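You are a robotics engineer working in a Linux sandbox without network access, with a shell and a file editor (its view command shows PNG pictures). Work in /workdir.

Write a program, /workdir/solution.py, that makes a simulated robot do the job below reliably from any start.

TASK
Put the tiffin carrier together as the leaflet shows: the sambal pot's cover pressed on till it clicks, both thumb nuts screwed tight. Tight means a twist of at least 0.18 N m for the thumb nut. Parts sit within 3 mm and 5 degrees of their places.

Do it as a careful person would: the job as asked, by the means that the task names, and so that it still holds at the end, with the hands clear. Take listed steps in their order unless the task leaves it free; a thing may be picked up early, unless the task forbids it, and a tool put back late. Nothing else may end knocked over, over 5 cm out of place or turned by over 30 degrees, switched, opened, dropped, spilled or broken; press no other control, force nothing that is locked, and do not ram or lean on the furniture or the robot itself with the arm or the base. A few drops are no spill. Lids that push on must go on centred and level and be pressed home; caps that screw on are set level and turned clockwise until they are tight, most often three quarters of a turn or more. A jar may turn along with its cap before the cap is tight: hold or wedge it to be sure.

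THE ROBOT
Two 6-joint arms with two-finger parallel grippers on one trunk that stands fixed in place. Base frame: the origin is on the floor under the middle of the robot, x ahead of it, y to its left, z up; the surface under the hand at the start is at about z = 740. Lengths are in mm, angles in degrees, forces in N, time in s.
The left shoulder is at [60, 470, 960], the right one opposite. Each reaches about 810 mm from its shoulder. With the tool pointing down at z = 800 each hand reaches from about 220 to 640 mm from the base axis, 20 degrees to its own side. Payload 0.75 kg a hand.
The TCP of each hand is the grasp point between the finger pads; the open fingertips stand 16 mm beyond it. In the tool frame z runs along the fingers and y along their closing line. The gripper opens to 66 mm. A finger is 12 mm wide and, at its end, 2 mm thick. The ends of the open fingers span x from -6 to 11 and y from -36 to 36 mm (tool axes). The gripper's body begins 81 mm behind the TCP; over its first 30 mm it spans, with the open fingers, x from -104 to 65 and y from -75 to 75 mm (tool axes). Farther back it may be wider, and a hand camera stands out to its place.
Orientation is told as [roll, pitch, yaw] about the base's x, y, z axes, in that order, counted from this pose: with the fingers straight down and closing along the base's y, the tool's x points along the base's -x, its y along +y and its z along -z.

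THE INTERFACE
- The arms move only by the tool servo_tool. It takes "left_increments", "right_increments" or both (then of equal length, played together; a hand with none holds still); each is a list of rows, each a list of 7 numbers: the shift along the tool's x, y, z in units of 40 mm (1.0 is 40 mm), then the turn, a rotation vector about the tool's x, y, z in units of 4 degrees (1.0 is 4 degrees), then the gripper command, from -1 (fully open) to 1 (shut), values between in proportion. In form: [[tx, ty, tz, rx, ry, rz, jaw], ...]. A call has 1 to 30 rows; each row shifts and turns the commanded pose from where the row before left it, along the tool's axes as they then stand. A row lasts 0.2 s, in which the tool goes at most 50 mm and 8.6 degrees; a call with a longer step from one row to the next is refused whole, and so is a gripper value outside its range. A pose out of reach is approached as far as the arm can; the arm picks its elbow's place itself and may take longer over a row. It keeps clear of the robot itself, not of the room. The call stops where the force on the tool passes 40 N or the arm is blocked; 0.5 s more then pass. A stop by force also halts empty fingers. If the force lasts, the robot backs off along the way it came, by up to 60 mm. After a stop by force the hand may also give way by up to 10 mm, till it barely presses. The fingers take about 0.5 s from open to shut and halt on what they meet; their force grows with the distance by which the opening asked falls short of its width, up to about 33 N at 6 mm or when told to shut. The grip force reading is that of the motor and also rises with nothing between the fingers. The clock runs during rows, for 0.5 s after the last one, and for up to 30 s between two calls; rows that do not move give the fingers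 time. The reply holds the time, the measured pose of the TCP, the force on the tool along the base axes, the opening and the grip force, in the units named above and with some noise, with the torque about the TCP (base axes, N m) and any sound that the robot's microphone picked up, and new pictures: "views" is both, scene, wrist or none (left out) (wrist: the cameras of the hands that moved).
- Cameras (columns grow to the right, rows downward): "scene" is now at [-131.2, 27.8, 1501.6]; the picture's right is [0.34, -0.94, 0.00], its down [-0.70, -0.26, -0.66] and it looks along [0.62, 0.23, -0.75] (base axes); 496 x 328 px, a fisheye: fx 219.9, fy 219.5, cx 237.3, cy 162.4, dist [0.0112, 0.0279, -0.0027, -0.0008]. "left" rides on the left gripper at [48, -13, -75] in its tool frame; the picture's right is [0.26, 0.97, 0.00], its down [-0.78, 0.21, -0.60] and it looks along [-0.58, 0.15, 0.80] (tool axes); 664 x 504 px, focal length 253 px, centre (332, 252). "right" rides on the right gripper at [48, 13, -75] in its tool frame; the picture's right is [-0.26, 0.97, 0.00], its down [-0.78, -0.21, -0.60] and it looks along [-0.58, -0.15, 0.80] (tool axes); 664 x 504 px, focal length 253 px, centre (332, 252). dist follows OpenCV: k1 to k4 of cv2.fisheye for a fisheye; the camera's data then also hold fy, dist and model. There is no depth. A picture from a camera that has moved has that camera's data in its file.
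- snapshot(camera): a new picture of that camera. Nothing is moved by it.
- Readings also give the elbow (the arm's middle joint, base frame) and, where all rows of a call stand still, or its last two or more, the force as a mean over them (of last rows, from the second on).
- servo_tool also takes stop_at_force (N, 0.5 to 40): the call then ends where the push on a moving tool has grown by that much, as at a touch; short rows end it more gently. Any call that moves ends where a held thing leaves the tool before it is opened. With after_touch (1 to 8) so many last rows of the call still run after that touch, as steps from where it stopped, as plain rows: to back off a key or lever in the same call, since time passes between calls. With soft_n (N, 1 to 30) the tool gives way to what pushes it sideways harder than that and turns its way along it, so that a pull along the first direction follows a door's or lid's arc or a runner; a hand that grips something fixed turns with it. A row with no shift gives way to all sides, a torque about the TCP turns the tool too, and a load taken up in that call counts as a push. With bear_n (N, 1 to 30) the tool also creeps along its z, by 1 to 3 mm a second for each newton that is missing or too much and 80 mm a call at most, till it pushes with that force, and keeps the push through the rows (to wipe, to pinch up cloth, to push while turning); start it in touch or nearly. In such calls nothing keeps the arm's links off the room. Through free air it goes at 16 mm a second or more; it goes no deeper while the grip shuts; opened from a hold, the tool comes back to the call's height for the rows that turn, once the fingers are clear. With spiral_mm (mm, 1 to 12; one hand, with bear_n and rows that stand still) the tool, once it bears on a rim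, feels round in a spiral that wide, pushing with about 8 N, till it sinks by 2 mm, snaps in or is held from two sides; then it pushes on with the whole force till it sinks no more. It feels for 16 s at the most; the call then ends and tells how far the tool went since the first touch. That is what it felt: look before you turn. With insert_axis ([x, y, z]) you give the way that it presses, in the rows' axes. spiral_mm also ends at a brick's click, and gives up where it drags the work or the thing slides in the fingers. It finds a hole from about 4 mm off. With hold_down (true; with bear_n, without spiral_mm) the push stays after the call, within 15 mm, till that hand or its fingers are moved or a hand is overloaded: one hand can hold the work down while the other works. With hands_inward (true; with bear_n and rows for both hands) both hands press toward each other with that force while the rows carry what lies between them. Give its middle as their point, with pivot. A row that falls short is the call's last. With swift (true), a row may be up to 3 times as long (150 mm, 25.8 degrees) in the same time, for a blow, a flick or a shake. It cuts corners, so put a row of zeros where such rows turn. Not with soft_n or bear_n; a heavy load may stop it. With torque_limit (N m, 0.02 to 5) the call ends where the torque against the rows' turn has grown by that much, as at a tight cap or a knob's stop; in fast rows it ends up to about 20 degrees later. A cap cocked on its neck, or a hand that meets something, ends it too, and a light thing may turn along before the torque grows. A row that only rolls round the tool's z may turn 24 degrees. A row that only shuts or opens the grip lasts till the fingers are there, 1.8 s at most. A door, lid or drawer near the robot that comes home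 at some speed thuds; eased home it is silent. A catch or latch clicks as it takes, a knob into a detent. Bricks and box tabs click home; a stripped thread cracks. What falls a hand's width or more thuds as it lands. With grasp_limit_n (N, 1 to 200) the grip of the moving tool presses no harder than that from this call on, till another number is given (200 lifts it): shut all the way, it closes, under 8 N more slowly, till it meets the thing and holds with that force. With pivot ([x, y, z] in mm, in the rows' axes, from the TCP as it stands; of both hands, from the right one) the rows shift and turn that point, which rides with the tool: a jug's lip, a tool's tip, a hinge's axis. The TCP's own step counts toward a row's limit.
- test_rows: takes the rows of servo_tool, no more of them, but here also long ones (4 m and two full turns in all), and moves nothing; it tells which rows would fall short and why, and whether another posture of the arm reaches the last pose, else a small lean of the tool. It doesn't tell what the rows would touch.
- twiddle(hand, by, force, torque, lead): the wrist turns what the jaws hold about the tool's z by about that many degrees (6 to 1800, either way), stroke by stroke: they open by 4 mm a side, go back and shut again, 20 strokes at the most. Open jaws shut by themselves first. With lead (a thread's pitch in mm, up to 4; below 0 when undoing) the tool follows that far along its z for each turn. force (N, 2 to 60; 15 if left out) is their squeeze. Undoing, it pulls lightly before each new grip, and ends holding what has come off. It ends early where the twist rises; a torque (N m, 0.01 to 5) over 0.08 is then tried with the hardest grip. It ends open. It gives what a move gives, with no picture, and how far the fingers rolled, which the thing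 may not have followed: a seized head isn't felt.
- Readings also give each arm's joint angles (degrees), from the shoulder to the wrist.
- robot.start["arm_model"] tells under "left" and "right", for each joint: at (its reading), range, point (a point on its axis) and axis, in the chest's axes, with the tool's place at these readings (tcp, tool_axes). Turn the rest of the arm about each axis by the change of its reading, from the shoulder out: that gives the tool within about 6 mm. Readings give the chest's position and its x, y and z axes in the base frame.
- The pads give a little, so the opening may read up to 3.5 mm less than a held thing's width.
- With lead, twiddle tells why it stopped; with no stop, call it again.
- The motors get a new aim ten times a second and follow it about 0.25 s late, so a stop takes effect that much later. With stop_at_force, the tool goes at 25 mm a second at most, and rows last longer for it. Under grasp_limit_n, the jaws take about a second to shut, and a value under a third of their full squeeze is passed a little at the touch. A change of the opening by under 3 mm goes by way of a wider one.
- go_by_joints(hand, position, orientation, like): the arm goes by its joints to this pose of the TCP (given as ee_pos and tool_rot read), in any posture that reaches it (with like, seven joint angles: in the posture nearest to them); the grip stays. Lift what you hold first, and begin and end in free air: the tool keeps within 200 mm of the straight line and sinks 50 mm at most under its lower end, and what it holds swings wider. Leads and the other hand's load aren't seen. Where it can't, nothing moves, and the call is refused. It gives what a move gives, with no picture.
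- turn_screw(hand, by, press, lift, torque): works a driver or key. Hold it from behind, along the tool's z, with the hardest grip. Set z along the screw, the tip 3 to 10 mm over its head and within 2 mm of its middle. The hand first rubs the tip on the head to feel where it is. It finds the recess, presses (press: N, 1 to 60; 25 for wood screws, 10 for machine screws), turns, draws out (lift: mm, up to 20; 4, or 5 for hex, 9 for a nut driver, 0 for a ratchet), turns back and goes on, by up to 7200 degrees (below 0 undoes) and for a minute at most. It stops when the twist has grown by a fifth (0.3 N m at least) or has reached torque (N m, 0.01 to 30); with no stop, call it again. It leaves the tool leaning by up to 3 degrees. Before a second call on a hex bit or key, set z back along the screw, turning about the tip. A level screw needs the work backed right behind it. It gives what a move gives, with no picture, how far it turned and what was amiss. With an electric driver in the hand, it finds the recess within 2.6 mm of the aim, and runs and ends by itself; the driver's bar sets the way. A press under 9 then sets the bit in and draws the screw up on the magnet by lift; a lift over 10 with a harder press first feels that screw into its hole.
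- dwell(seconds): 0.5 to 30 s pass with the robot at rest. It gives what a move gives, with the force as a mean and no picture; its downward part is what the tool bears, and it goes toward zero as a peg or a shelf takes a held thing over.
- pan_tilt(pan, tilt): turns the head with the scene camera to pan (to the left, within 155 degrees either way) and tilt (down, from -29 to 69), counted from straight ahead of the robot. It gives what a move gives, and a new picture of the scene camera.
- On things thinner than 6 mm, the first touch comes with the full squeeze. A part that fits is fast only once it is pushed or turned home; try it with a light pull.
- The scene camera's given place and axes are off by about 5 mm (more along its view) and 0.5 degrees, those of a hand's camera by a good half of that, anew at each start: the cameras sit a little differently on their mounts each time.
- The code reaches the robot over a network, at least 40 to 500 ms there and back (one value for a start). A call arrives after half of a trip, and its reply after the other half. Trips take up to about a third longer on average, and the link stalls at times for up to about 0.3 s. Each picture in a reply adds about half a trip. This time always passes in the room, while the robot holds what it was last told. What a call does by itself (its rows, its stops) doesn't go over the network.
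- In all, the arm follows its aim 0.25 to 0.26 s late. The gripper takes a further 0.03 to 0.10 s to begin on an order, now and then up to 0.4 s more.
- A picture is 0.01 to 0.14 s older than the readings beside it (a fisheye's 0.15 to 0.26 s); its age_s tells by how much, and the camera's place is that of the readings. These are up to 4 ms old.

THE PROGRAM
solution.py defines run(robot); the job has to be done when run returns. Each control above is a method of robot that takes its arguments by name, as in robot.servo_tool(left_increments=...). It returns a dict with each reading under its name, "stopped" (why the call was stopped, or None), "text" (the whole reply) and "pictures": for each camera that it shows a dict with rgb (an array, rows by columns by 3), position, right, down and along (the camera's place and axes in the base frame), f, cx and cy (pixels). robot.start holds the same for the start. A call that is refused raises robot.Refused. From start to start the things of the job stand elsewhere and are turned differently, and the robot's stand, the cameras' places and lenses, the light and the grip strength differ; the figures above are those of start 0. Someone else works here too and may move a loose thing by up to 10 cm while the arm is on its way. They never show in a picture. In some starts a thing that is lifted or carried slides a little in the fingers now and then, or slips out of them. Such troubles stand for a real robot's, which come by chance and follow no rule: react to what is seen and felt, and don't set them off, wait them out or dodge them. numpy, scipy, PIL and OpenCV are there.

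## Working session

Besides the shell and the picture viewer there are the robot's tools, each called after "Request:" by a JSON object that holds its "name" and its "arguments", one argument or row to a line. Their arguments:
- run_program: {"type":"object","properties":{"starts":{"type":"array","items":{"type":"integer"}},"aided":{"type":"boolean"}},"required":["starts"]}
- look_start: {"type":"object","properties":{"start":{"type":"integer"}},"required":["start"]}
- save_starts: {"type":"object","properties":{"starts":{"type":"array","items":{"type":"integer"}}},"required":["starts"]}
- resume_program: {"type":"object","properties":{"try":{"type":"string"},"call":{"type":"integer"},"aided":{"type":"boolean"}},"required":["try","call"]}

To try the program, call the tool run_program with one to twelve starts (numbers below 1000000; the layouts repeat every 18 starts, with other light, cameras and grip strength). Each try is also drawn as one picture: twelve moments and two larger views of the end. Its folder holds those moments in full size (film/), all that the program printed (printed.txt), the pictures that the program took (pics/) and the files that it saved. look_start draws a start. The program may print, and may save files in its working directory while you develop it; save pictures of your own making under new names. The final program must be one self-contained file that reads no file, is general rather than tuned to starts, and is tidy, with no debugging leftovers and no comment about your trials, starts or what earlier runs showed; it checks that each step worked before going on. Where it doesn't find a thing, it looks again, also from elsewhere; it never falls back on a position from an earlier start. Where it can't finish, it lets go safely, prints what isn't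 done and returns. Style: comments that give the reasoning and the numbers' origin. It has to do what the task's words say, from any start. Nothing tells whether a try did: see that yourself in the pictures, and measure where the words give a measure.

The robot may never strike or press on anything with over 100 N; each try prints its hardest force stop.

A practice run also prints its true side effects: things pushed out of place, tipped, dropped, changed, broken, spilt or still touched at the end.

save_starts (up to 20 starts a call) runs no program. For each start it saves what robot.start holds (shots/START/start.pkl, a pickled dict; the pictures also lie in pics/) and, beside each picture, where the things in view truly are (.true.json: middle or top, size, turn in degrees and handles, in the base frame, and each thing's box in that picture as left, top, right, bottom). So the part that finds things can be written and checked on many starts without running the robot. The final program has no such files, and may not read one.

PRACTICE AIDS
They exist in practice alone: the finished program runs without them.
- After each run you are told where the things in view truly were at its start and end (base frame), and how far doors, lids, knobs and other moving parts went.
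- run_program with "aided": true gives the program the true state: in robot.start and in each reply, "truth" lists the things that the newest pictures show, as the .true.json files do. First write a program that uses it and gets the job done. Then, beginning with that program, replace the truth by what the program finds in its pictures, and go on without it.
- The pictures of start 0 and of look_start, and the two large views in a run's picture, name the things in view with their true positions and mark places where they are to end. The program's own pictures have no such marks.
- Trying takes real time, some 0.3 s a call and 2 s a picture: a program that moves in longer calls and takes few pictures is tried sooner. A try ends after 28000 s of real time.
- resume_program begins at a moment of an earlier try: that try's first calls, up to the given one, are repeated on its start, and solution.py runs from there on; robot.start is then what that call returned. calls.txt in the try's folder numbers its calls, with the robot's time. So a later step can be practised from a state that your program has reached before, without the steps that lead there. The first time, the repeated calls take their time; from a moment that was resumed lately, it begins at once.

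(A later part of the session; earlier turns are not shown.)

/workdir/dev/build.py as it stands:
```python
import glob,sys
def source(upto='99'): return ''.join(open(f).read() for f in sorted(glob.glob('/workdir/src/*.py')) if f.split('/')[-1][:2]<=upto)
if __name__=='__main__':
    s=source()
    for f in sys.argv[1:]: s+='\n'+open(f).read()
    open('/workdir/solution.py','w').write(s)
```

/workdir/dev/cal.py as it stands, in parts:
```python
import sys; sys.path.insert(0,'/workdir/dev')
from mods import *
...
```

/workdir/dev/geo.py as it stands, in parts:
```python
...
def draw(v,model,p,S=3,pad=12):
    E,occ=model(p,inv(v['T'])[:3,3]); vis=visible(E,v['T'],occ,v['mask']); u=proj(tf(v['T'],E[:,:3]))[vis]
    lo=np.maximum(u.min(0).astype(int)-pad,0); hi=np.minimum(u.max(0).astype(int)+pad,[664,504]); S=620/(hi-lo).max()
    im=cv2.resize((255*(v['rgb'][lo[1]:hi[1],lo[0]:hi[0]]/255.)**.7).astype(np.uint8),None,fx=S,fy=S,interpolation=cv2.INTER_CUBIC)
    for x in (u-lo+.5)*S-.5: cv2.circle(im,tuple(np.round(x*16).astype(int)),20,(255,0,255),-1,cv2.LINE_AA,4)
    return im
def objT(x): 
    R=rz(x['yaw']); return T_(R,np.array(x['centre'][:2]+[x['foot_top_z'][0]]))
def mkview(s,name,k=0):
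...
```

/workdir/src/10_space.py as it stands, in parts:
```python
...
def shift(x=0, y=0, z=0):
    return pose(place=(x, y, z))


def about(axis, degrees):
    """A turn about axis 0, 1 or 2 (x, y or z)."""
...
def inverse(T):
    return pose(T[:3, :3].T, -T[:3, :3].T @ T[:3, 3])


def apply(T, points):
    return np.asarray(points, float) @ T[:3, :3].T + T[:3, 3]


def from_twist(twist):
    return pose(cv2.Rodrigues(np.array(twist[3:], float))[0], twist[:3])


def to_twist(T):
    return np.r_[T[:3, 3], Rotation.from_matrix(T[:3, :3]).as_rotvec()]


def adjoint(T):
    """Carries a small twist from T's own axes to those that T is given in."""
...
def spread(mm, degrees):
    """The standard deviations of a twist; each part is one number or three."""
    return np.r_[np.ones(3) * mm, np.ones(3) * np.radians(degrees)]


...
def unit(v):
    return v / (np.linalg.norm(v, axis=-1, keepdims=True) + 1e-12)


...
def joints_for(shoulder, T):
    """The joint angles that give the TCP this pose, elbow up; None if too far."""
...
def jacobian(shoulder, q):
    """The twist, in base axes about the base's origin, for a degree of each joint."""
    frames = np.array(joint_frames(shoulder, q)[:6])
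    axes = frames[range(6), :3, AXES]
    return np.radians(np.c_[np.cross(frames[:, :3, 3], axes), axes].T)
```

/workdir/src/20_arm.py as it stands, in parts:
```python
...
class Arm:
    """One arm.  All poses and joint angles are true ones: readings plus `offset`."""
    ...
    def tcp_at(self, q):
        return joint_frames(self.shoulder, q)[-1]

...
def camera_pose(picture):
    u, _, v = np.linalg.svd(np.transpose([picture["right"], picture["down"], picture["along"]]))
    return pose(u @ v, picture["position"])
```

View /tmp/m.png

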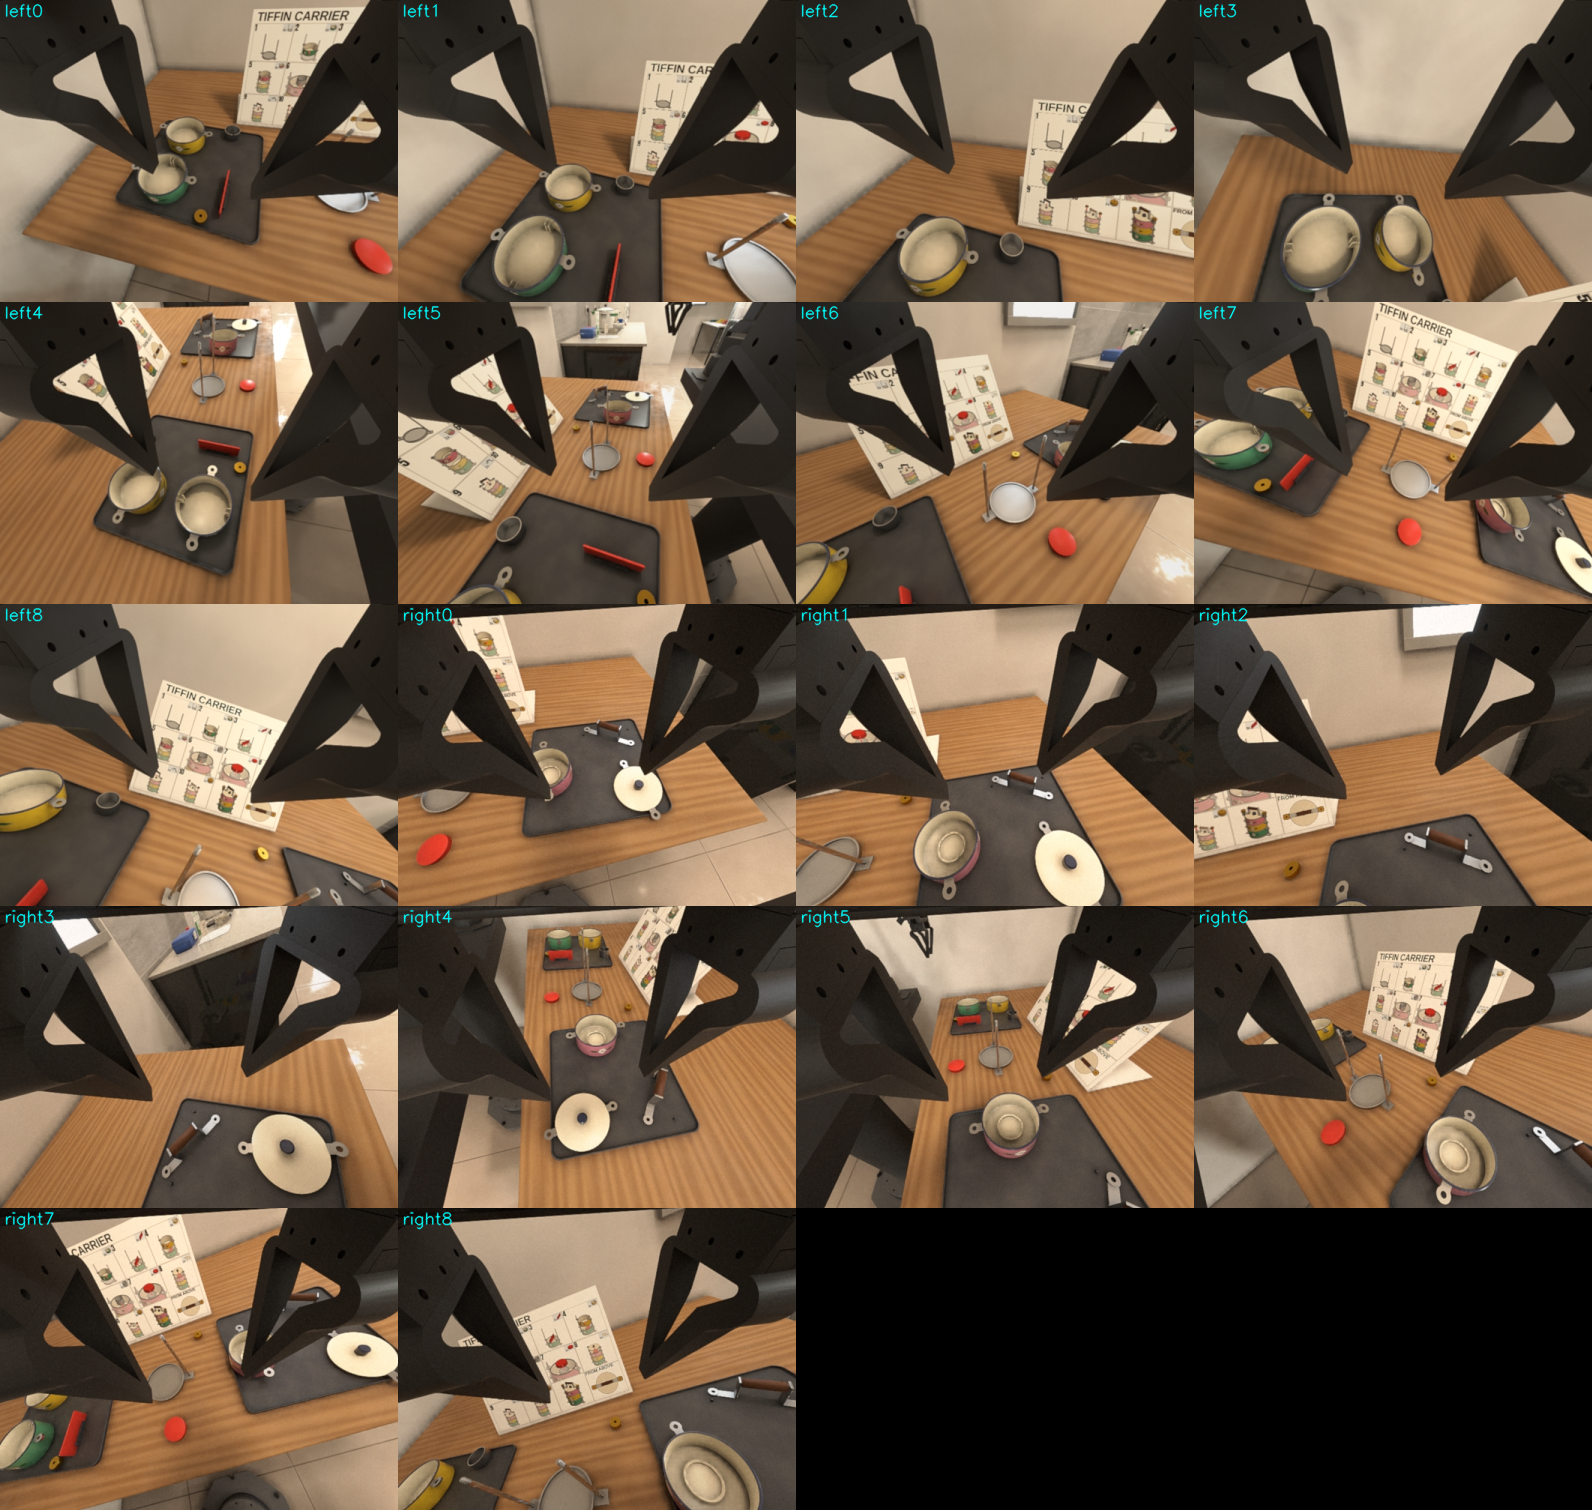

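```bash
cd /workdir; cat > src/30_things.py <<'E'


# ----------------------------------------------------------------------------
# The things.  Each has its own axes: the origin in the middle of its foot, z up,
# x along its lugs or its length.  The sizes were measured in pictures taken
# from several sides with calibrated cameras.
#
# An outline is a list of edges; an edge is rows of: a point, the direction along
# the edge, the direction outward, and its shade (+1: lighter outside, -1: darker
# outside, 0: either).  Outlines depend on `eye`, the camera's place in those axes.
# ----------------------------------------------------------------------------

TABLE, TRAY_FLOOR = 740.0, 744.0
ROD_X, ROD_TOP = 69.0, 169.0


def circle(radius, z, count, shade=0, x=0, arc=(0, 360)):
    angle = np.radians(arc[0] + (arc[1] - arc[0]) * (np.arange(count) + 0.5) / count)
    c, s, zero = np.cos(angle), np.sin(angle), np.zeros(count)
    return np.array([x + radius * c, radius * s, zero + z, -s, c, zero, c, s, zero, zero + shade]).T


def facing(edge, eye):
    return np.sum((eye - edge[:, :3]) * edge[:, 6:9], axis=1) > 0


def near_half(edge, eye):
    return edge[facing(edge, eye)]


def band(radius, z_near, z_far, count, eye, shade=0):
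    """The outline of a short upright band: at one height in front, at another behind."""
    edge = circle(radius, z_far, count, shade)
    edge[facing(edge, eye), 2] = z_near
    return edge


def stroke(a, b, count, outward=(0, 0, 1), shade=0):
    a, b = np.array(a, float), np.array(b, float)
    points = a + (b - a) * (np.arange(count)[:, None] + 0.5) / count
    return np.c_[points, np.tile([*unit(b - a), *outward, shade], (count, 1))]


def flanks(a, b, radius, count, eye, shade=0):
    """The two lines that bound a cylinder from a to b, as seen from the eye."""
    a, b = np.array(a, float), np.array(b, float)
    along = unit(b - a)
    toward = eye - a - along * ((eye - a) @ along)
    lean = min(radius / np.linalg.norm(toward), 0.99)
    across = np.sqrt(1 - lean ** 2) * np.cross(along, unit(toward))
    return np.vstack([stroke(a + radius * out, b + radius * out, count, out, shade)
                      for out in (lean * unit(toward) + across, lean * unit(toward) - across)])


def both_ends(edges):
    """These edges and their twins, half a turn about z."""
    return [np.vstack([edge, edge * [-1, -1, 1, -1, -1, 1, -1, -1, 1, 1]]) for edge in edges]


def both_sides(edge):
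    return np.vstack([edge, edge * [1, -1, 1, 1, -1, 1, 1, -1, 1, 1]])


def lug_eyes(z):
    return both_ends([circle(9.55, z, 16, 0, ROD_X, (-125, 125)), circle(3.97, z, 12, 0, ROD_X),
                      both_sides(stroke((56, 6.9, z), (61, 6.9, z), 2))])


def tier_outline(eye):
    """The dark blue band round the rim, the foot and flanks of the wall, the two eyes."""
    return [band(52.3, 51, 48.7, 60, eye, -1), band(55, 48.8, 51, 60, eye), near_half(circle(54.5, 5.8, 40), eye),
            flanks((0, 0, 10), (0, 0, 42), 54.5, 6, eye), *lug_eyes(47.4)]


def lid_outline(eye):
    return [circle(55.1, 9.1, 70, -1), near_half(circle(10.05, 9.4, 20, 1), eye),
            flanks((0, 0, 10), (0, 0, 23), 10.05, 4, eye, 1), *lug_eyes(10.5)]


def frame_outline(eye):
    lug = [both_sides(stroke((56, 10.5, 3.3), (79, 10.5, 3.3), 6, (0, 1, 0))),
           stroke((80, -9, 3.3), (80, 9, 3.3), 6, (1, 0, 0))]
    rods = [flanks((x, 0, z0), (x, 0, z1), 3, count, eye)
            for z0, z1, count in ((8, 150, 14), (157, 167, 5)) for x in (ROD_X, -ROD_X)]
    return [circle(51.9, 9.2, 50), circle(55, 9.2, 50), *both_ends(lug), *rods]


def handle_outline(eye):
    end = [circle(9.3, 5, 20, -1, ROD_X, (-125, 125)), circle(3.5, 5, 12, 1, ROD_X),
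           both_sides(stroke((38, 8, 2.5), (60, 8, 2.5), 5, (0, 1, 0))),
           stroke((36, -7, 53), (36, 7, 53), 4, (1, 0, 0)), stroke((33, -7, 53), (33, 7, 53), 4, (-1, 0, 0)),
           both_sides(stroke((36, 8, 8), (36, 8, 48), 5, (0, 1, 0)))]
    return [flanks((-28, 0, 44), (28, 0, 44), 8, 12, eye), *both_ends(end)]


def pot_outline(eye):
    return [circle(18.7, 30, 36, 1), circle(20.5, 30, 36, -1), near_half(circle(22, 0.5, 24), eye),
            flanks((0, 0, 2), (0, 0, 20), 22, 4, eye)]


def cover_outline(eye):
    return [circle(25, 11.5, 48), near_half(circle(25, 0, 48), eye), flanks((0, 0, 1), (0, 0, 10), 25, 2, eye)]


def nut_outline(eye):
    return [circle(12.8, 16, 32), circle(3, 16, 12, 1), near_half(circle(13, 0.5, 24), eye),
            flanks((0, 0, 2), (0, 0, 14), 13, 4, eye)]


def divider_outline(eye):
    """The plate's outline; its thickness shows on the side that is turned away."""
    front = 1.5 * np.sign(eye[1])
    ends = [stroke((x, y, 3), (x, y, 35), 8, (x, 0, 0)) for x in (50.5, -50.5)
            for y in [-front if eye[0] / x > 1 else front]]
    return [stroke((-49, -front, 37), (49, -front, 37), 20, (0, -front, 0)),
            stroke((-49, front, 37), (49, front, 37), 20, (0, front, 0)),
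            *ends, *[stroke((x, front, 0), (x * 0.68, front, 0), 4, (0, 0, -1)) for x in (49, -49)]]


def tray_outline(rim):
    def outline(eye):
        edges = np.vstack(both_ends([stroke((150, -135, rim), (150, 135, rim), 30, (1, 0, 0), 1),
                                     stroke((-125, 160, rim), (125, 160, rim), 30, (0, 1, 0), 1)]))
        edges[facing(edges, eye), 2] = 0
        return [edges]
    return outline


def leaflet_outline(eye):
    """The printed face, which leans back from its lower edge, the y axis."""
    return [stroke((0, -205, 0), (0, 205, 0), 40, (-1, 0, 0), -1),
            both_sides(stroke((2, 210, 5), (60, 210, 165), 14, (0, 1, 0), -1))]


def twice(*boxes):
    return [*boxes, *[(-x1, -x0, -y1, -y0, z0, z1) for x0, x1, y0, y1, z0, z1 in boxes]]


class Kind:
    """A shape.  Its body is rings (x, inner and outer radius, z from, z to), upright
    on the x axis, and boxes (x, y and z, each from and to)."""

    def __init__(self, outline, rings=(), boxes=(), is_round=False):
        self.outline, self.is_round = outline, is_round
        self.rings, self.boxes = np.reshape(rings, (-1, 5)), np.reshape(boxes, (-1, 6))
        # Points on the body for keeping the hands off it, closer together than a finger is wide.
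        points = []
        for x, inner, outer, low, high in self.rings:
            for z in np.linspace(high, low, int((high - low) / 9) + 2):
                points.append(circle(outer, z, int(outer) + 3, x=x)[:, :3])
            points += [circle(r, high, int(r) + 1, x=x)[:, :3] for r in np.arange(inner, outer - 2, 12)]
        for box in self.boxes:
            points.append(list(itertools.product(*[np.linspace(a, b, int((b - a) / 8) + 2) for a, b in box.reshape(3, 2)])))
        self.points = np.vstack(points)
        self.radius, self.height = np.hypot(*self.points[:, :2].T).max(), self.points[:, 2].max()

    def edges(self, eye):
        return np.vstack(self.outline(eye))

    def hides(self, points, eye, grow):
        """Which points the body, grown by so many mm, hides from the eye."""
        ray = eye - points + 1e-9
        low, high = self.boxes[:, None, ::2] - grow, self.boxes[:, None, 1::2] + grow
        a, b = (low - points) / ray, (high - points) / ray
        hidden = (np.minimum(a, b).max(2).clip(0) < np.maximum(a, b).min(2).clip(None, 1)).any(0)
        x, inner, outer, low, high = self.rings.T[:, :, None]
        a, b = (low - grow - points[:, 2]) / ray[:, 2], (high + grow - points[:, 2]) / ray[:, 2]
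        enter, leave = np.minimum(a, b).clip(0), np.maximum(a, b).clip(None, 1)
        # Between those heights the ray's distance from the axis must pass through the ring's width.
        dx, dy = points[:, 0] - x, points[:, 1]
        closest = np.clip(-(dx * ray[:, 0] + dy * ray[:, 1]) / (ray[:, 0] ** 2 + ray[:, 1] ** 2), enter, leave)
        first, least, last = (np.hypot(dx + t * ray[:, 0], dy + t * ray[:, 1]) for t in (enter, closest, leave))
        return hidden | ((enter < leave) & (least < outer + grow) & (np.maximum(first, last) > inner - grow)).any(0)


def lugs(low, high):
    return [(x, 4, 9.5, low, high) for x in (ROD_X, -ROD_X)], twice((55, 61, -6.9, 6.9, low, high))


def tier(rings=(), boxes=()):
    eyes, necks = lugs(43.5, 47.4)
    return Kind(tier_outline, [(0, 52.3, 54.5, 6, 51), (0, 0, 51.5, 0, 7.8), *eyes, *rings], [*necks, *boxes])


def tray(rim):
    return Kind(tray_outline(rim), boxes=twice((145, 150, -160, 160, 0, rim), (-150, 150, 155, 160, 0, rim)))


FRAME = Kind(frame_outline, [(0, 51.9, 55, 0, 9.2), (0, 0, 52, 0, 3.6), (ROD_X, 0, 3, 3, ROD_TOP), (-ROD_X, 0, 3, 3, ROD_TOP)],
             twice((55, 80, -10.5, 10.5, 0, 3.3)))
SLOTTED_TIER = tier(boxes=twice((-7, 7, 43, 52, 8, 42)))
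PLAIN_TIER = tier()
SEATED_TIER = tier(rings=[(0, 23, 26, 8, 14)])
LID = Kind(lid_outline, [(0, 0, 55, 0, 9.1), (0, 0, 10, 9, 25), *lugs(7, 10.5)[0]], lugs(7, 10.5)[1])
HANDLE = Kind(handle_outline, [(x, 3.5, 9.3, 0, 5) for x in (ROD_X, -ROD_X)],
              [(-33, 33, -6, 6, 38, 50), *twice((33, 36, -8, 8, 0, 53), (36, 60, -8, 8, 0, 2.5))])
POT = Kind(pot_outline, [(0, 19, 22, 0, 21), (0, 18.7, 20.5, 21, 30)], is_round=True)
COVER = Kind(cover_outline, [(0, 0, 25, 0, 11.5)], is_round=True)
NUT = Kind(nut_outline, [(0, 3, 12.8, 0, 16)], is_round=True)
DIVIDER = Kind(divider_outline, boxes=[(-50.5, 50.5, -1.5, 1.5, 0, 37)])
TIER_TRAY, LID_TRAY = tray(14), tray(11)
LEAFLET = Kind(leaflet_outline, boxes=[(z * 0.364, z * 0.364 + 1, -210, 210, z, z + 1) for z in range(1, 266, 12)])


class Thing:
    def __init__(self, name, kind):
        self.name, self.kind = name, kind
        self.stay = None       # where it is now; None while it is not found
        self.holder = None     # the arm that holds it
        self.fitted = False    # it has its place in the carrier

    @property
    def pose(self):
        return self.holder.tcp @ self.holder.grip if self.holder else self.stay.pose


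class Stay:
    """A spell in which a thing stands still: its pose, and what is known of it
    without pictures (`guess`, with standard deviations `doubt` in its own axes)."""

    def __init__(self, guess, doubt):
        self.pose, self.guess, self.doubt = guess.copy(), guess.copy(), doubt


# ----------------------------------------------------------------------------
# The hand's body, in tool axes: blocks that taper from one rectangle (z, x from,
# x to, y from, y to) to another.  The task gives its span; the finer shape is
# from pictures of one hand taken by the other.
# ----------------------------------------------------------------------------

FINGER = [(16, -4, 10, 0, 2.5), (-20, -15, 20, 0, 17), (-55, -29, 30, 0, 28), (-81, -24, 24, 0, 30)]


class Body:
    """Convex blocks, each as its corners and its six outward planes."""

    def __init__(self, blocks):
        self.corners = np.array([[(x, y, z) for z, x0, x1, y0, y1 in block for x in (x0, x1) for y in (y0, y1)]
                                 for block in blocks], float)
        a, b, c = (self.corners[:, k] for k in ([0, 4, 0, 2, 0, 1], [1, 5, 1, 3, 2, 3], [2, 6, 4, 6, 4, 5]))
        normals = unit(np.cross(b - a, c - a))
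        self.normals = normals * np.sign(np.sum(normals * (a - self.corners.mean(1, keepdims=True)), 2, keepdims=True))
        self.offsets = np.sum(self.normals * a, 2, keepdims=True)

    def distance(self, points):
        """From each block to each point; a little too small off the corners."""
        return (self.normals @ points.T - self.offsets).max(1)

    def hides(self, points, eye, grow):
        here = self.normals @ points.T - self.offsets - grow
        rate = self.normals @ (eye - points).T + 1e-9
        enter = np.where(rate < 0, -here / rate, 0).max(1).clip(0)
        leave = np.where(rate > 0, -here / rate, 1).min(1).clip(None, 1)
        return (enter < leave).any(0)


def block(x0, x1, y0, y1, z0, z1):
    return (z0, x0, x1, y0, y1), (z1, x0, x1, y0, y1)


def fingers(opening):
    return [[(z, x0, x1, side * (y0 + opening / 2), side * (y1 + opening / 2)) for z, x0, x1, y0, y1 in pair]
            for side in (1, -1) for pair in zip(FINGER, FINGER[1:])]


def hand_body(sign, opening):
    return Body(fingers(opening) + [
        block(-32, 28, -75, 75, -75, -108),                          # the fingers' rail
        block(-104, -30, -22, 22, -81, -132),                        # the bracket behind it
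        block(28, 66, -13 * sign - 12, -13 * sign + 12, -68, -95),   # the camera
        block(-42, 42, -42, 42, -108, -240)])                        # the wrist
E
cat > src/40_vision.py <<'E'


# ----------------------------------------------------------------------------
# Seeing: outlines are fitted to the edges in the hand cameras' pictures
# ----------------------------------------------------------------------------


def sample(image, places):
    """The image's values at these (column, row) places, an array of three axes."""
    return cv2.remap(image, places.astype(np.float32), None, cv2.INTER_LINEAR, borderMode=cv2.BORDER_REPLICATE)


class Picture:
    def __init__(self, arm, data, arms):
        self.arm, self.rgb, self.f = arm, np.asarray(data["rgb"]), data["f"]
        self.middle = np.array([data["cx"], data["cy"]]) - 0.5  # as a pixel's index
        self.size = np.array(self.rgb.shape[1::-1])
        self.reading = joints_for(arm.shoulder, camera_pose(data) @ inverse(arm.told_mount))
        self.slip = np.zeros(6)  # what the calibration leaves over, in camera axes
        self.screens = [(other, other.reading.copy(), hand_body(other.sign, other.width))
                        for other in arms if other is not arm]
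        self.fingers = Body(fingers(arm.width))
        self.sightings = []
        self._image = self._slopes = None

    @property
    def camera(self):
        return self.arm.tcp_at(self.reading + self.arm.offset) @ self.arm.mount @ from_twist(self.slip)

    @property
    def image(self):
        """Evenly exposed, with the shadows lifted and the grain smoothed."""
        if self._image is None:
            bright = np.percentile(self.rgb[::4, ::4].max(2), 80)
            self._image = cv2.GaussianBlur(190 * (self.rgb.astype(np.float32) / np.float32(bright)) ** 0.8, (0, 0), 0.7)
        return self._image

    @property
    def slopes(self):
        """The direction of each pixel's edge, toward the light side; short where it is faint."""
        if self._slopes is None:
            soft = cv2.GaussianBlur(self.image, (0, 0), 1.0)
            both = np.stack([cv2.Sobel(soft, -1, 1, 0), cv2.Sobel(soft, -1, 0, 1)], 3) / 8
            strongest = np.take_along_axis(both, (both ** 2).sum(3).argmax(2)[:, :, None, None], 2)[:, :, 0]
            self._slopes = strongest / np.sqrt((strongest ** 2).sum(2, keepdims=True) + 2.5 ** 2)
        return self._slopes

    def shelve(self):
        self._image = self._slopes = None

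    def project(self, points):
        """Pixels for points in camera axes."""
        return self.middle + self.f * points[..., :2] / np.maximum(points[..., 2:], 1)

    def shows(self, points, others):
        """Which points (base axes) lie in the picture, not behind a hand or one of `others`."""
        camera = self.camera
        eye, local = camera[:3, 3], apply(inverse(camera), points)
        pixels = self.project(local)
        free = (local[:, 2] > 15) & np.all((pixels > 4) & (pixels < self.size - 5), axis=1)
        bodies = [(camera @ inverse(self.arm.mount), self.fingers, 0.5)]
        bodies += [(arm.tcp_at(reading + arm.offset), body, 1) for arm, reading, body in self.screens]
        for T, body, grow in bodies + [(other.pose, other.kind, 0.5) for other in others]:
            if free.any():
                back = inverse(T)
                free[free] = ~body.hides(apply(back, points[free]), apply(back, eye), grow)
        return free

    def edges_of(self, kind, T, others):
        """The outline's points that can be seen with the thing at T, and their share of it."""
        eye = apply(inverse(T), self.camera[:3, 3])
        edges = kind.edges(eye)
        edges = edges[~kind.hides(edges[:, :3], eye, -0.6)]
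        free = self.shows(apply(T, edges[:, :3]), others)
        return edges[free], free.mean()

    def trace(self, edges, seen):
        """For edge points of a thing at `seen` (camera axes): their pixels, the normals
        there, and how the pixels move with a twist of the thing in its own axes."""
        points = apply(seen, edges[:, :3])
        lens = np.zeros((len(edges), 2, 3))
        lens[:, 0, 0] = lens[:, 1, 1] = 1
        lens[:, :, 2] = -points[:, :2] / points[:, 2:]
        lens = lens @ seen[:3, :3] * (self.f / points[:, 2])[:, None, None]
        along, outward = (np.einsum("nij,nj->ni", lens, edges[:, k:k + 3]) for k in (3, 6))
        normals = unit(along)[:, ::-1] * [1, -1]
        normals *= np.where(np.sum(normals * outward, 1, keepdims=True) < 0, -1, 1)
        return self.project(points), normals, np.concatenate([lens, np.cross(edges[:, None, :3], lens)], 2)

    def agreement(self, pixels, normals, shades):
        """From 0 to 1: how well the picture's edges run with the outline's."""
        cosine = np.sum(sample(self.slopes, pixels) * normals, -1)
        return np.where(cosine * shades < 0, 0, cosine ** 2)

    def nearest_edges(self, pixels, normals, shades, reach):
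        """How far along each normal the best edge within `reach` pixels lies, and its contrast."""
        steps = np.arange(-reach - 1, reach + 1.01, 0.5)
        line = pixels[:, None] + steps[:, None] * normals[:, None]
        profile = sum(sample(self.image, line + k * normals[:, None, ::-1] * [1, -1]) for k in (-1, 0, 1)) / 3
        change = profile[:, 2:] - profile[:, :-2]
        contrast = np.where(shades[:, None] * change.sum(2) < 0, 0, np.linalg.norm(change, axis=2))
        left, peak, right = contrast[:, :-2], contrast[:, 1:-1], contrast[:, 2:]
        merit = np.sqrt(peak) * ((peak > left) & (peak >= right)) * np.exp(-0.5 * (steps[2:-2] / reach) ** 2)
        best = np.arange(len(pixels)), merit.argmax(1)
        left, peak, right = left[best], peak[best], right[best]
        between = np.clip(0.5 * (left - right) / (left - 2 * peak + right - 1e-9), -1, 1)
        return steps[2:-2][best[1]] + 0.5 * between, peak * (merit[best] > 0)


def hunt(picture, kind, T, doubt, others, rng):
    """The pose within the doubt (a covariance, own axes) whose outline lies best on edges.

    Many poses are drawn; the best of them set the spread of the next draw."""
    camera, scatter = picture.camera, doubt
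    for _ in range(4):
        edges, _ = picture.edges_of(kind, T, others)
        if len(edges) < 12:
            break
        edges = edges[::len(edges) // 110 + 1]
        pixels, normals, moves = picture.trace(edges, inverse(camera) @ T)
        blur = np.sqrt(np.einsum("nij,jk,nik->n", moves, scatter, moves)).mean()
        if blur < 1.2:
            break
        twists = rng.standard_normal((int(min(60 * blur, 900)), 6)) @ np.linalg.cholesky(scatter).T
        twists[0] = 0
        moved = pixels + (twists @ moves.reshape(-1, 6).T).reshape(len(twists), -1, 2)
        best = twists[np.argsort(-picture.agreement(moved, normals, edges[:, 9]).mean(1))[:10]]
        T = T @ from_twist(best[0])
        scatter = 0.5 * (best - best[0]).T @ (best - best[0]) / len(best) + 0.06 * scatter
    return T


class Sighting:
    """One thing's outline fitted in one picture.

    `seen` is its pose in camera axes.  A further twist of it in its own axes has
    the misfit `weights @ twist - target`, in standard deviations.  `match` is the
    share of the outline in view that lies on an edge, `share` how much is in view."""

    def __init__(self, picture, kind, T, doubt, others, rng):
        self.picture, self.match, self.share = picture, 0.0, 0.0
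        camera, guess = picture.camera, T
        T = hunt(picture, kind, T, doubt, others, rng)
        belief = np.linalg.inv(doubt) / 4
        for reach in (3, 2.5, 2, 1.5, 1.5):
            edges, self.share = picture.edges_of(kind, T, others)
            if len(edges) < 12:
                return
            self.seen, away = inverse(camera) @ T, to_twist(inverse(guess) @ T)
            pixels, normals, moves = picture.trace(edges, self.seen)
            gaps, contrast = picture.nearest_edges(pixels, normals, edges[:, 9], reach)
            slopes, twist = np.einsum("ni,nij->nj", normals, moves), np.zeros(6)
            for k in range(4):
                # A clear edge is found to about 0.3 pixels; stray ones count for less and less.
                trust = np.clip(contrast / 12, 0, 1) * (contrast > 2.5) / 0.3 ** 2
                trust /= 1 + ((gaps - slopes @ twist) / max(0.3, reach / (2 + k))) ** 2
                twist = np.linalg.solve(slopes.T * trust @ slopes + belief, slopes.T * trust @ gaps - belief @ away)
            T = T @ from_twist(twist)
        self.pose = T
        aligned = picture.agreement((pixels + gaps[:, None] * normals)[None], normals, 0)[0] > 0.3
        self.match = np.mean((np.abs(gaps - slopes @ twist) < 0.75) & (contrast > 2.5) & aligned)
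        rows = np.linalg.qr(np.c_[slopes, gaps] * np.sqrt(trust)[:, None], mode="r")[:6]
        # Blur and the model's own errors shift whole edges by some 0.1 pixels or mm,
        # which no number of points averages out; that tells most on the distance.
        eye = inverse(self.seen)[:3, 3]
        bias = np.hypot(0.07, 0.1 * np.linalg.norm(eye) / picture.f)
        floor = np.diag(np.r_[[0.6 * bias] * 3, [bias / kind.radius] * 3] ** 2)
        floor[:3, :3] += np.outer(eye, eye) * (bias / kind.radius) ** 2
        rows = np.linalg.solve(np.linalg.cholesky(np.eye(6) + rows[:, :6] @ floor @ rows[:, :6].T), rows)
        self.weights, self.target = rows[:, :6], rows[:, 6]


# What is not known of an arm at the start: the task gives 2 to 6 degrees for the
# tool, made up by the joints' zeros, and some mm and 0.3 degrees for the camera.
CALIBRATION_DOUBT = np.r_[1.5, 1, 1, 3, 2, 3, spread((1.5, 1.5, 3), 0.3)]
SLIP_DOUBT = spread(0.3, 0.1)


def adjust(pictures, arms, rounds=3):
    """Finds the arms' calibration and the things' poses that best explain all sightings.

    Least squares over each arm's joint offsets and camera mount, each picture's
    slip and each stay's pose.  Returns a function that gives the covariance of a
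    picture's camera pose, in its own axes."""
    stays = list({id(s.stay): s.stay for picture in pictures for s in picture.sightings}.values())
    slots, size = {}, 0
    for item in [*arms, *pictures, *stays]:
        width = 12 if isinstance(item, Arm) else 6
        slots[id(item)], size = np.arange(size, size + width), size + width

    def camera_slopes(picture):
        arm = picture.arm
        return np.c_[adjoint(inverse(picture.camera)) @ jacobian(arm.shoulder, picture.reading + arm.offset), np.eye(6)]

    for _ in range(rounds):
        normal, pull = np.zeros((size, size)), np.zeros(size)

        def believe(item, away, weight):
            normal[slots[id(item)], slots[id(item)]] += weight
            pull[slots[id(item)]] -= weight * away

        for arm in arms:
            believe(arm, np.r_[arm.offset, to_twist(inverse(arm.told_mount) @ arm.mount)], CALIBRATION_DOUBT ** -2)
        for stay in stays:
            # A thing may lean on a rim or a peg, so a guess that is far off loses its weight.
            away = to_twist(inverse(stay.guess) @ stay.pose)
            believe(stay, away, 1 / (stay.doubt ** 2 + away ** 2 / 4))
        for picture in pictures:
            believe(picture, picture.slip, SLIP_DOUBT ** -2)
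            back, slopes = inverse(picture.camera), np.c_[camera_slopes(picture), np.eye(6)]
            for s in picture.sightings:
                local = back @ s.stay.pose
                twist = to_twist(inverse(s.seen) @ local)
                misfit = s.weights @ twist - s.target
                rows = s.weights @ np.c_[-adjoint(inverse(local)) @ slopes, np.eye(6)]
                s.misfit = misfit @ misfit
                trust = 1 / (1 + s.misfit / 25)
                slot = np.r_[slots[id(picture.arm)], slots[id(picture)], slots[id(s.stay)]]
                normal[np.ix_(slot, slot)] += trust * rows.T @ rows
                pull[slot] -= trust * rows.T @ misfit
        step = np.linalg.solve(normal, pull)
        for arm in arms:
            arm.offset = arm.offset + step[slots[id(arm)]][:6]
            arm.mount = arm.mount @ from_twist(step[slots[id(arm)]][6:])
        for picture in pictures:
            picture.slip = picture.slip + step[slots[id(picture)]]
        for stay in stays:
            stay.pose = stay.pose @ from_twist(step[slots[id(stay)]])
E
cat > dev/h.py <<'E'
"""dev harness"""
import sys,pickle,time,glob,os; sys.path.insert(0,'/workdir/dev')
import build; exec(build.source(os.environ.get('UPTO','99')))
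from mont import mont,plot
np.set_printoptions(precision=2, suppress=True, linewidth=170)
KINDS={'tiffin frame':FRAME,'green tiffin tier':SLOTTED_TIER,'yellow tiffin tier':PLAIN_TIER,'pink tiffin tier':SEATED_TIER,'tier divider':DIVIDER,'sambal pot':POT,'sambal pot cover':COVER,'tiffin lid':LID,'tiffin handle':HANDLE,'thumb nut':NUT,'black tier tray':TIER_TRAY,'black lid tray':LID_TRAY,'tiffin leaflet':LEAFLET}
def truepose(t):
    n=t['name']; y=t['yaw']+(90 if n in('tier divider','black tier tray','black lid tray','tiffin leaflet') else 0)
    T=shift(*t['centre'][:2],t['centre'][2]-t['size'][2]/2 if t['tilt'] else t['foot_top_z'][0])@about(2,y)
    return T@shift(-96.5) if n=='tiffin leaflet' else T
class FakeRobot:
    def __init__(s,start): s.start=start
def loadsurvey(run):
    L=pickle.load(open(f'/workdir/runs/{run}/log.pkl','rb')); R=FakeRobot(L['start']); arms=[Arm(R,s) for s in('left','right')]; pics=[]; truth={}
    for s in L['shots']:
        a=arms[s['side']=='right']; a.width=s['width']; pics.append(Picture(a,s['pic'],[]))
        for t in s['truth']: truth[(t['name'],tuple(np.round(np.array(t['centre'])/20)))]=t
    return arms,pics,list(truth.values())
def overlay(pic,items,others=(),size=400,pad=10,full=False,flip=True):
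    U=[]
    for kind,T in items:
        e,_=pic.edges_of(kind,T,others); U.append(pic.project(apply(inverse(pic.camera)@T,e[:,:3])))
    u=np.vstack(U)
    if full or len(u)<3: lo,hi=np.array([0,0]),pic.size
    else: lo=np.maximum(u.min(0).astype(int)-pad,0); hi=np.minimum(u.max(0).astype(int)+pad,pic.size)
    S=size/(hi-lo).max(); im=cv2.resize((255*(pic.rgb[lo[1]:hi[1],lo[0]:hi[0]]/255.)**.7).astype(np.uint8),None,fx=S,fy=S,interpolation=cv2.INTER_CUBIC)
    for x in (u-lo+.5)*S-.5: cv2.circle(im,tuple(int(v) for v in np.round(x*16)),14,(255,0,255),-1,cv2.LINE_AA,4)
    return im[::-1,::-1] if flip else im
E
cat > /tmp/v1.py <<'E'
exec(open('/workdir/dev/h.py').read())
rng=np.random.default_rng(0)
def truthcal(run,verbose=True):
    arms,pics,truth=loadsurvey(run); things=[]
    for t in truth:
        th=Thing(t['name'],KINDS[t['name']]); th.stay=Stay(truepose(t),spread(.5,(1.5,1.5,.5) if t['tilt'] else (.3,.3,.5))); things.append(th)
    for stage in range(3):
        for p in pics:
            p.sightings=[]
            for th in things:
                if not any(k in th.name for k in('tiffin tier','lid')) or 'tray' in th.name: continue
                A=adjoint(inverse(th.pose)@p.camera); D=A@np.diag(spread(*[(5,3),(1,.5),(.5,.2)][stage])**2)@A.T+np.diag(spread(.5,.5)**2)
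                if np.linalg.norm(th.pose[:3,3]-p.camera[:3,3])>480: continue
                s=Sighting(p,th.kind,th.pose,D,[o for o in things if o is not th and o.kind.radius<100] if stage else [],rng); s.stay=th.stay; s.thing=th
                if s.share>.5 and s.match>.6: p.sightings.append(s)
            p.shelve()
        adjust(pics,arms,12 if stage==0 else 4)
    S=[s for p in pics for s in p.sightings]
    if verbose: print(run,len(S),'match %.2f misfit %.1f'%(np.median([s.match for s in S]),np.median([s.misfit for s in S])),*[np.r_[a.offset,to_twist(inverse(a.told_mount)@a.mount)[:3]] for a in arms],'slip',np.std([p.slip for p in pics],0)*[1,1,1,57,57,57])
    return arms,pics,things
if __name__=='__main__':
    out={}
    for k in range(12):
        t0=time.time(); arms,pics,things=truthcal(f'006_start{k}'); out[k]=dict(cal=[(a.offset,a.mount) for a in arms],slip=[p.slip for p in pics],poses=[(t.name,t.pose) for t in things])
    print(time.time()-t0); pickle.dump(out,open('/tmp/cal6.pkl','wb'))
E
python3 /tmp/v1.py
```

```text
006_start0 22 match 0.78 misfit 3.1 [ 0.75  0.09  0.3  -2.5  -1.14 -0.62  1.51 -0.37 -0.86] [ 0.59  0.69 -0.27 -2.05  1.05  1.56 -1.92 -2.08 -1.43] slip [0.13 0.14 0.12 0.06 0.05 0.08]
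006_start1 21 match 0.80 misfit 3.7 [-0.72  0.56 -0.34  1.71  0.37 -2.58 -1.33  2.74  2.73] [-1.51 -0.2   0.49  3.32  3.15  1.06 -3.23 -0.9  -0.23] slip [0.08 0.07 0.06 0.03 0.04 0.03]
006_start2 21 match 0.87 misfit 2.5 [-1.1  -0.18  0.45  2.26 -1.23  0.73 -0.17 -2.03 -5.25] [ 1.09 -0.09  0.5  -2.59 -0.67  0.83 -0.78  1.05  3.53] slip [0.11 0.08 0.09 0.04 0.05 0.03]
006_start3 18 match 0.88 misfit 3.0 [ 1.47 -0.33  0.9  -4.03 -2.07 -3.16  0.25 -2.52  0.15] [-0.14  0.25  0.13 -0.12  1.01 -0.91 -3.51  2.95  4.32] slip [0.09 0.13 0.08 0.07 0.04 0.07]
006_start4 20 match 0.93 misfit 1.3 [ 1.6   0.14  0.04 -4.    0.61  1.01  1.51  0.2   2.99] [-0.31 -0.11  0.16  0.71 -0.22 -1.35 -2.22  2.86  1.08] slip [0.05 0.07 0.08 0.05 0.03 0.02]
006_start5 18 match 0.91 misfit 1.9 [-0.91  0.37 -0.21  2.42  0.39 -0.19 -2.09  3.67  0.04] [ 1.44  0.14  0.4  -3.06 -1.4  -1.22 -1.42  2.37  2.16] slip [0.09 0.09 0.05 0.02 0.03 0.02]
006_start6 17 match 0.92 misfit 1.8 [-0.85  0.28  0.12  2.83  0.09 -0.76  2.43  2.04  1.06] [ 0.55  0.02  0.54 -1.25 -0.63  1.27 -1.55  1.26  5.14] slip [0.09 0.11 0.07 0.04 0.04 0.04]
006_start7 20 match 0.81 misfit 2.1 [-1.2  -0.23  0.91  3.29 -2.38  1.59  1.8   1.99 -4.83] [-0.25  0.08  0.14  1.07 -0.31 -2.75 -0.42  1.25 -4.93] slip [0.05 0.08 0.07 0.02 0.04 0.03]
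006_start8 17 match 0.89 misfit 1.8 [-0.29 -0.1   0.18  0.41 -0.74 -1.36  4.39  1.54 -4.91] [ 0.25 -0.24  0.63 -0.17 -1.74  4.02  1.17 -1.04  1.28] slip [0.08 0.09 0.06 0.04 0.03 0.03]
006_start9 14 match 0.84 misfit 3.3 [-0.61  0.01 -0.03  1.18  0.27 -1.72 -1.71  0.6  -3.62] [-0.39 -0.66  0.63  1.38 -0.8   0.19 -1.08  2.92  1.81] slip [0.05 0.11 0.06 0.04 0.03 0.04]
006_start10 17 match 0.88 misfit 1.2 [-1.79  0.06  0.56  4.77 -1.59 -0.9   0.43  0.42  3.59] [-0.38 -1.03  1.52  2.07 -2.58 -3.76  0.7   0.85 -1.3 ] slip [0.08 0.11 0.08 0.08 0.08 0.03]
006_start11 19 match 0.87 misfit 3.1 [-1.92  0.24  0.44  4.47 -2.18  1.88 -1.29 -0.89 -0.9 ] [ 1.12 -0.25  0.51 -2.2  -1.65  0.24  0.   -1.98 -2.22] slip [0.14 0.1  0.1  0.05 0.06 0.06]
5.959792137145996
```

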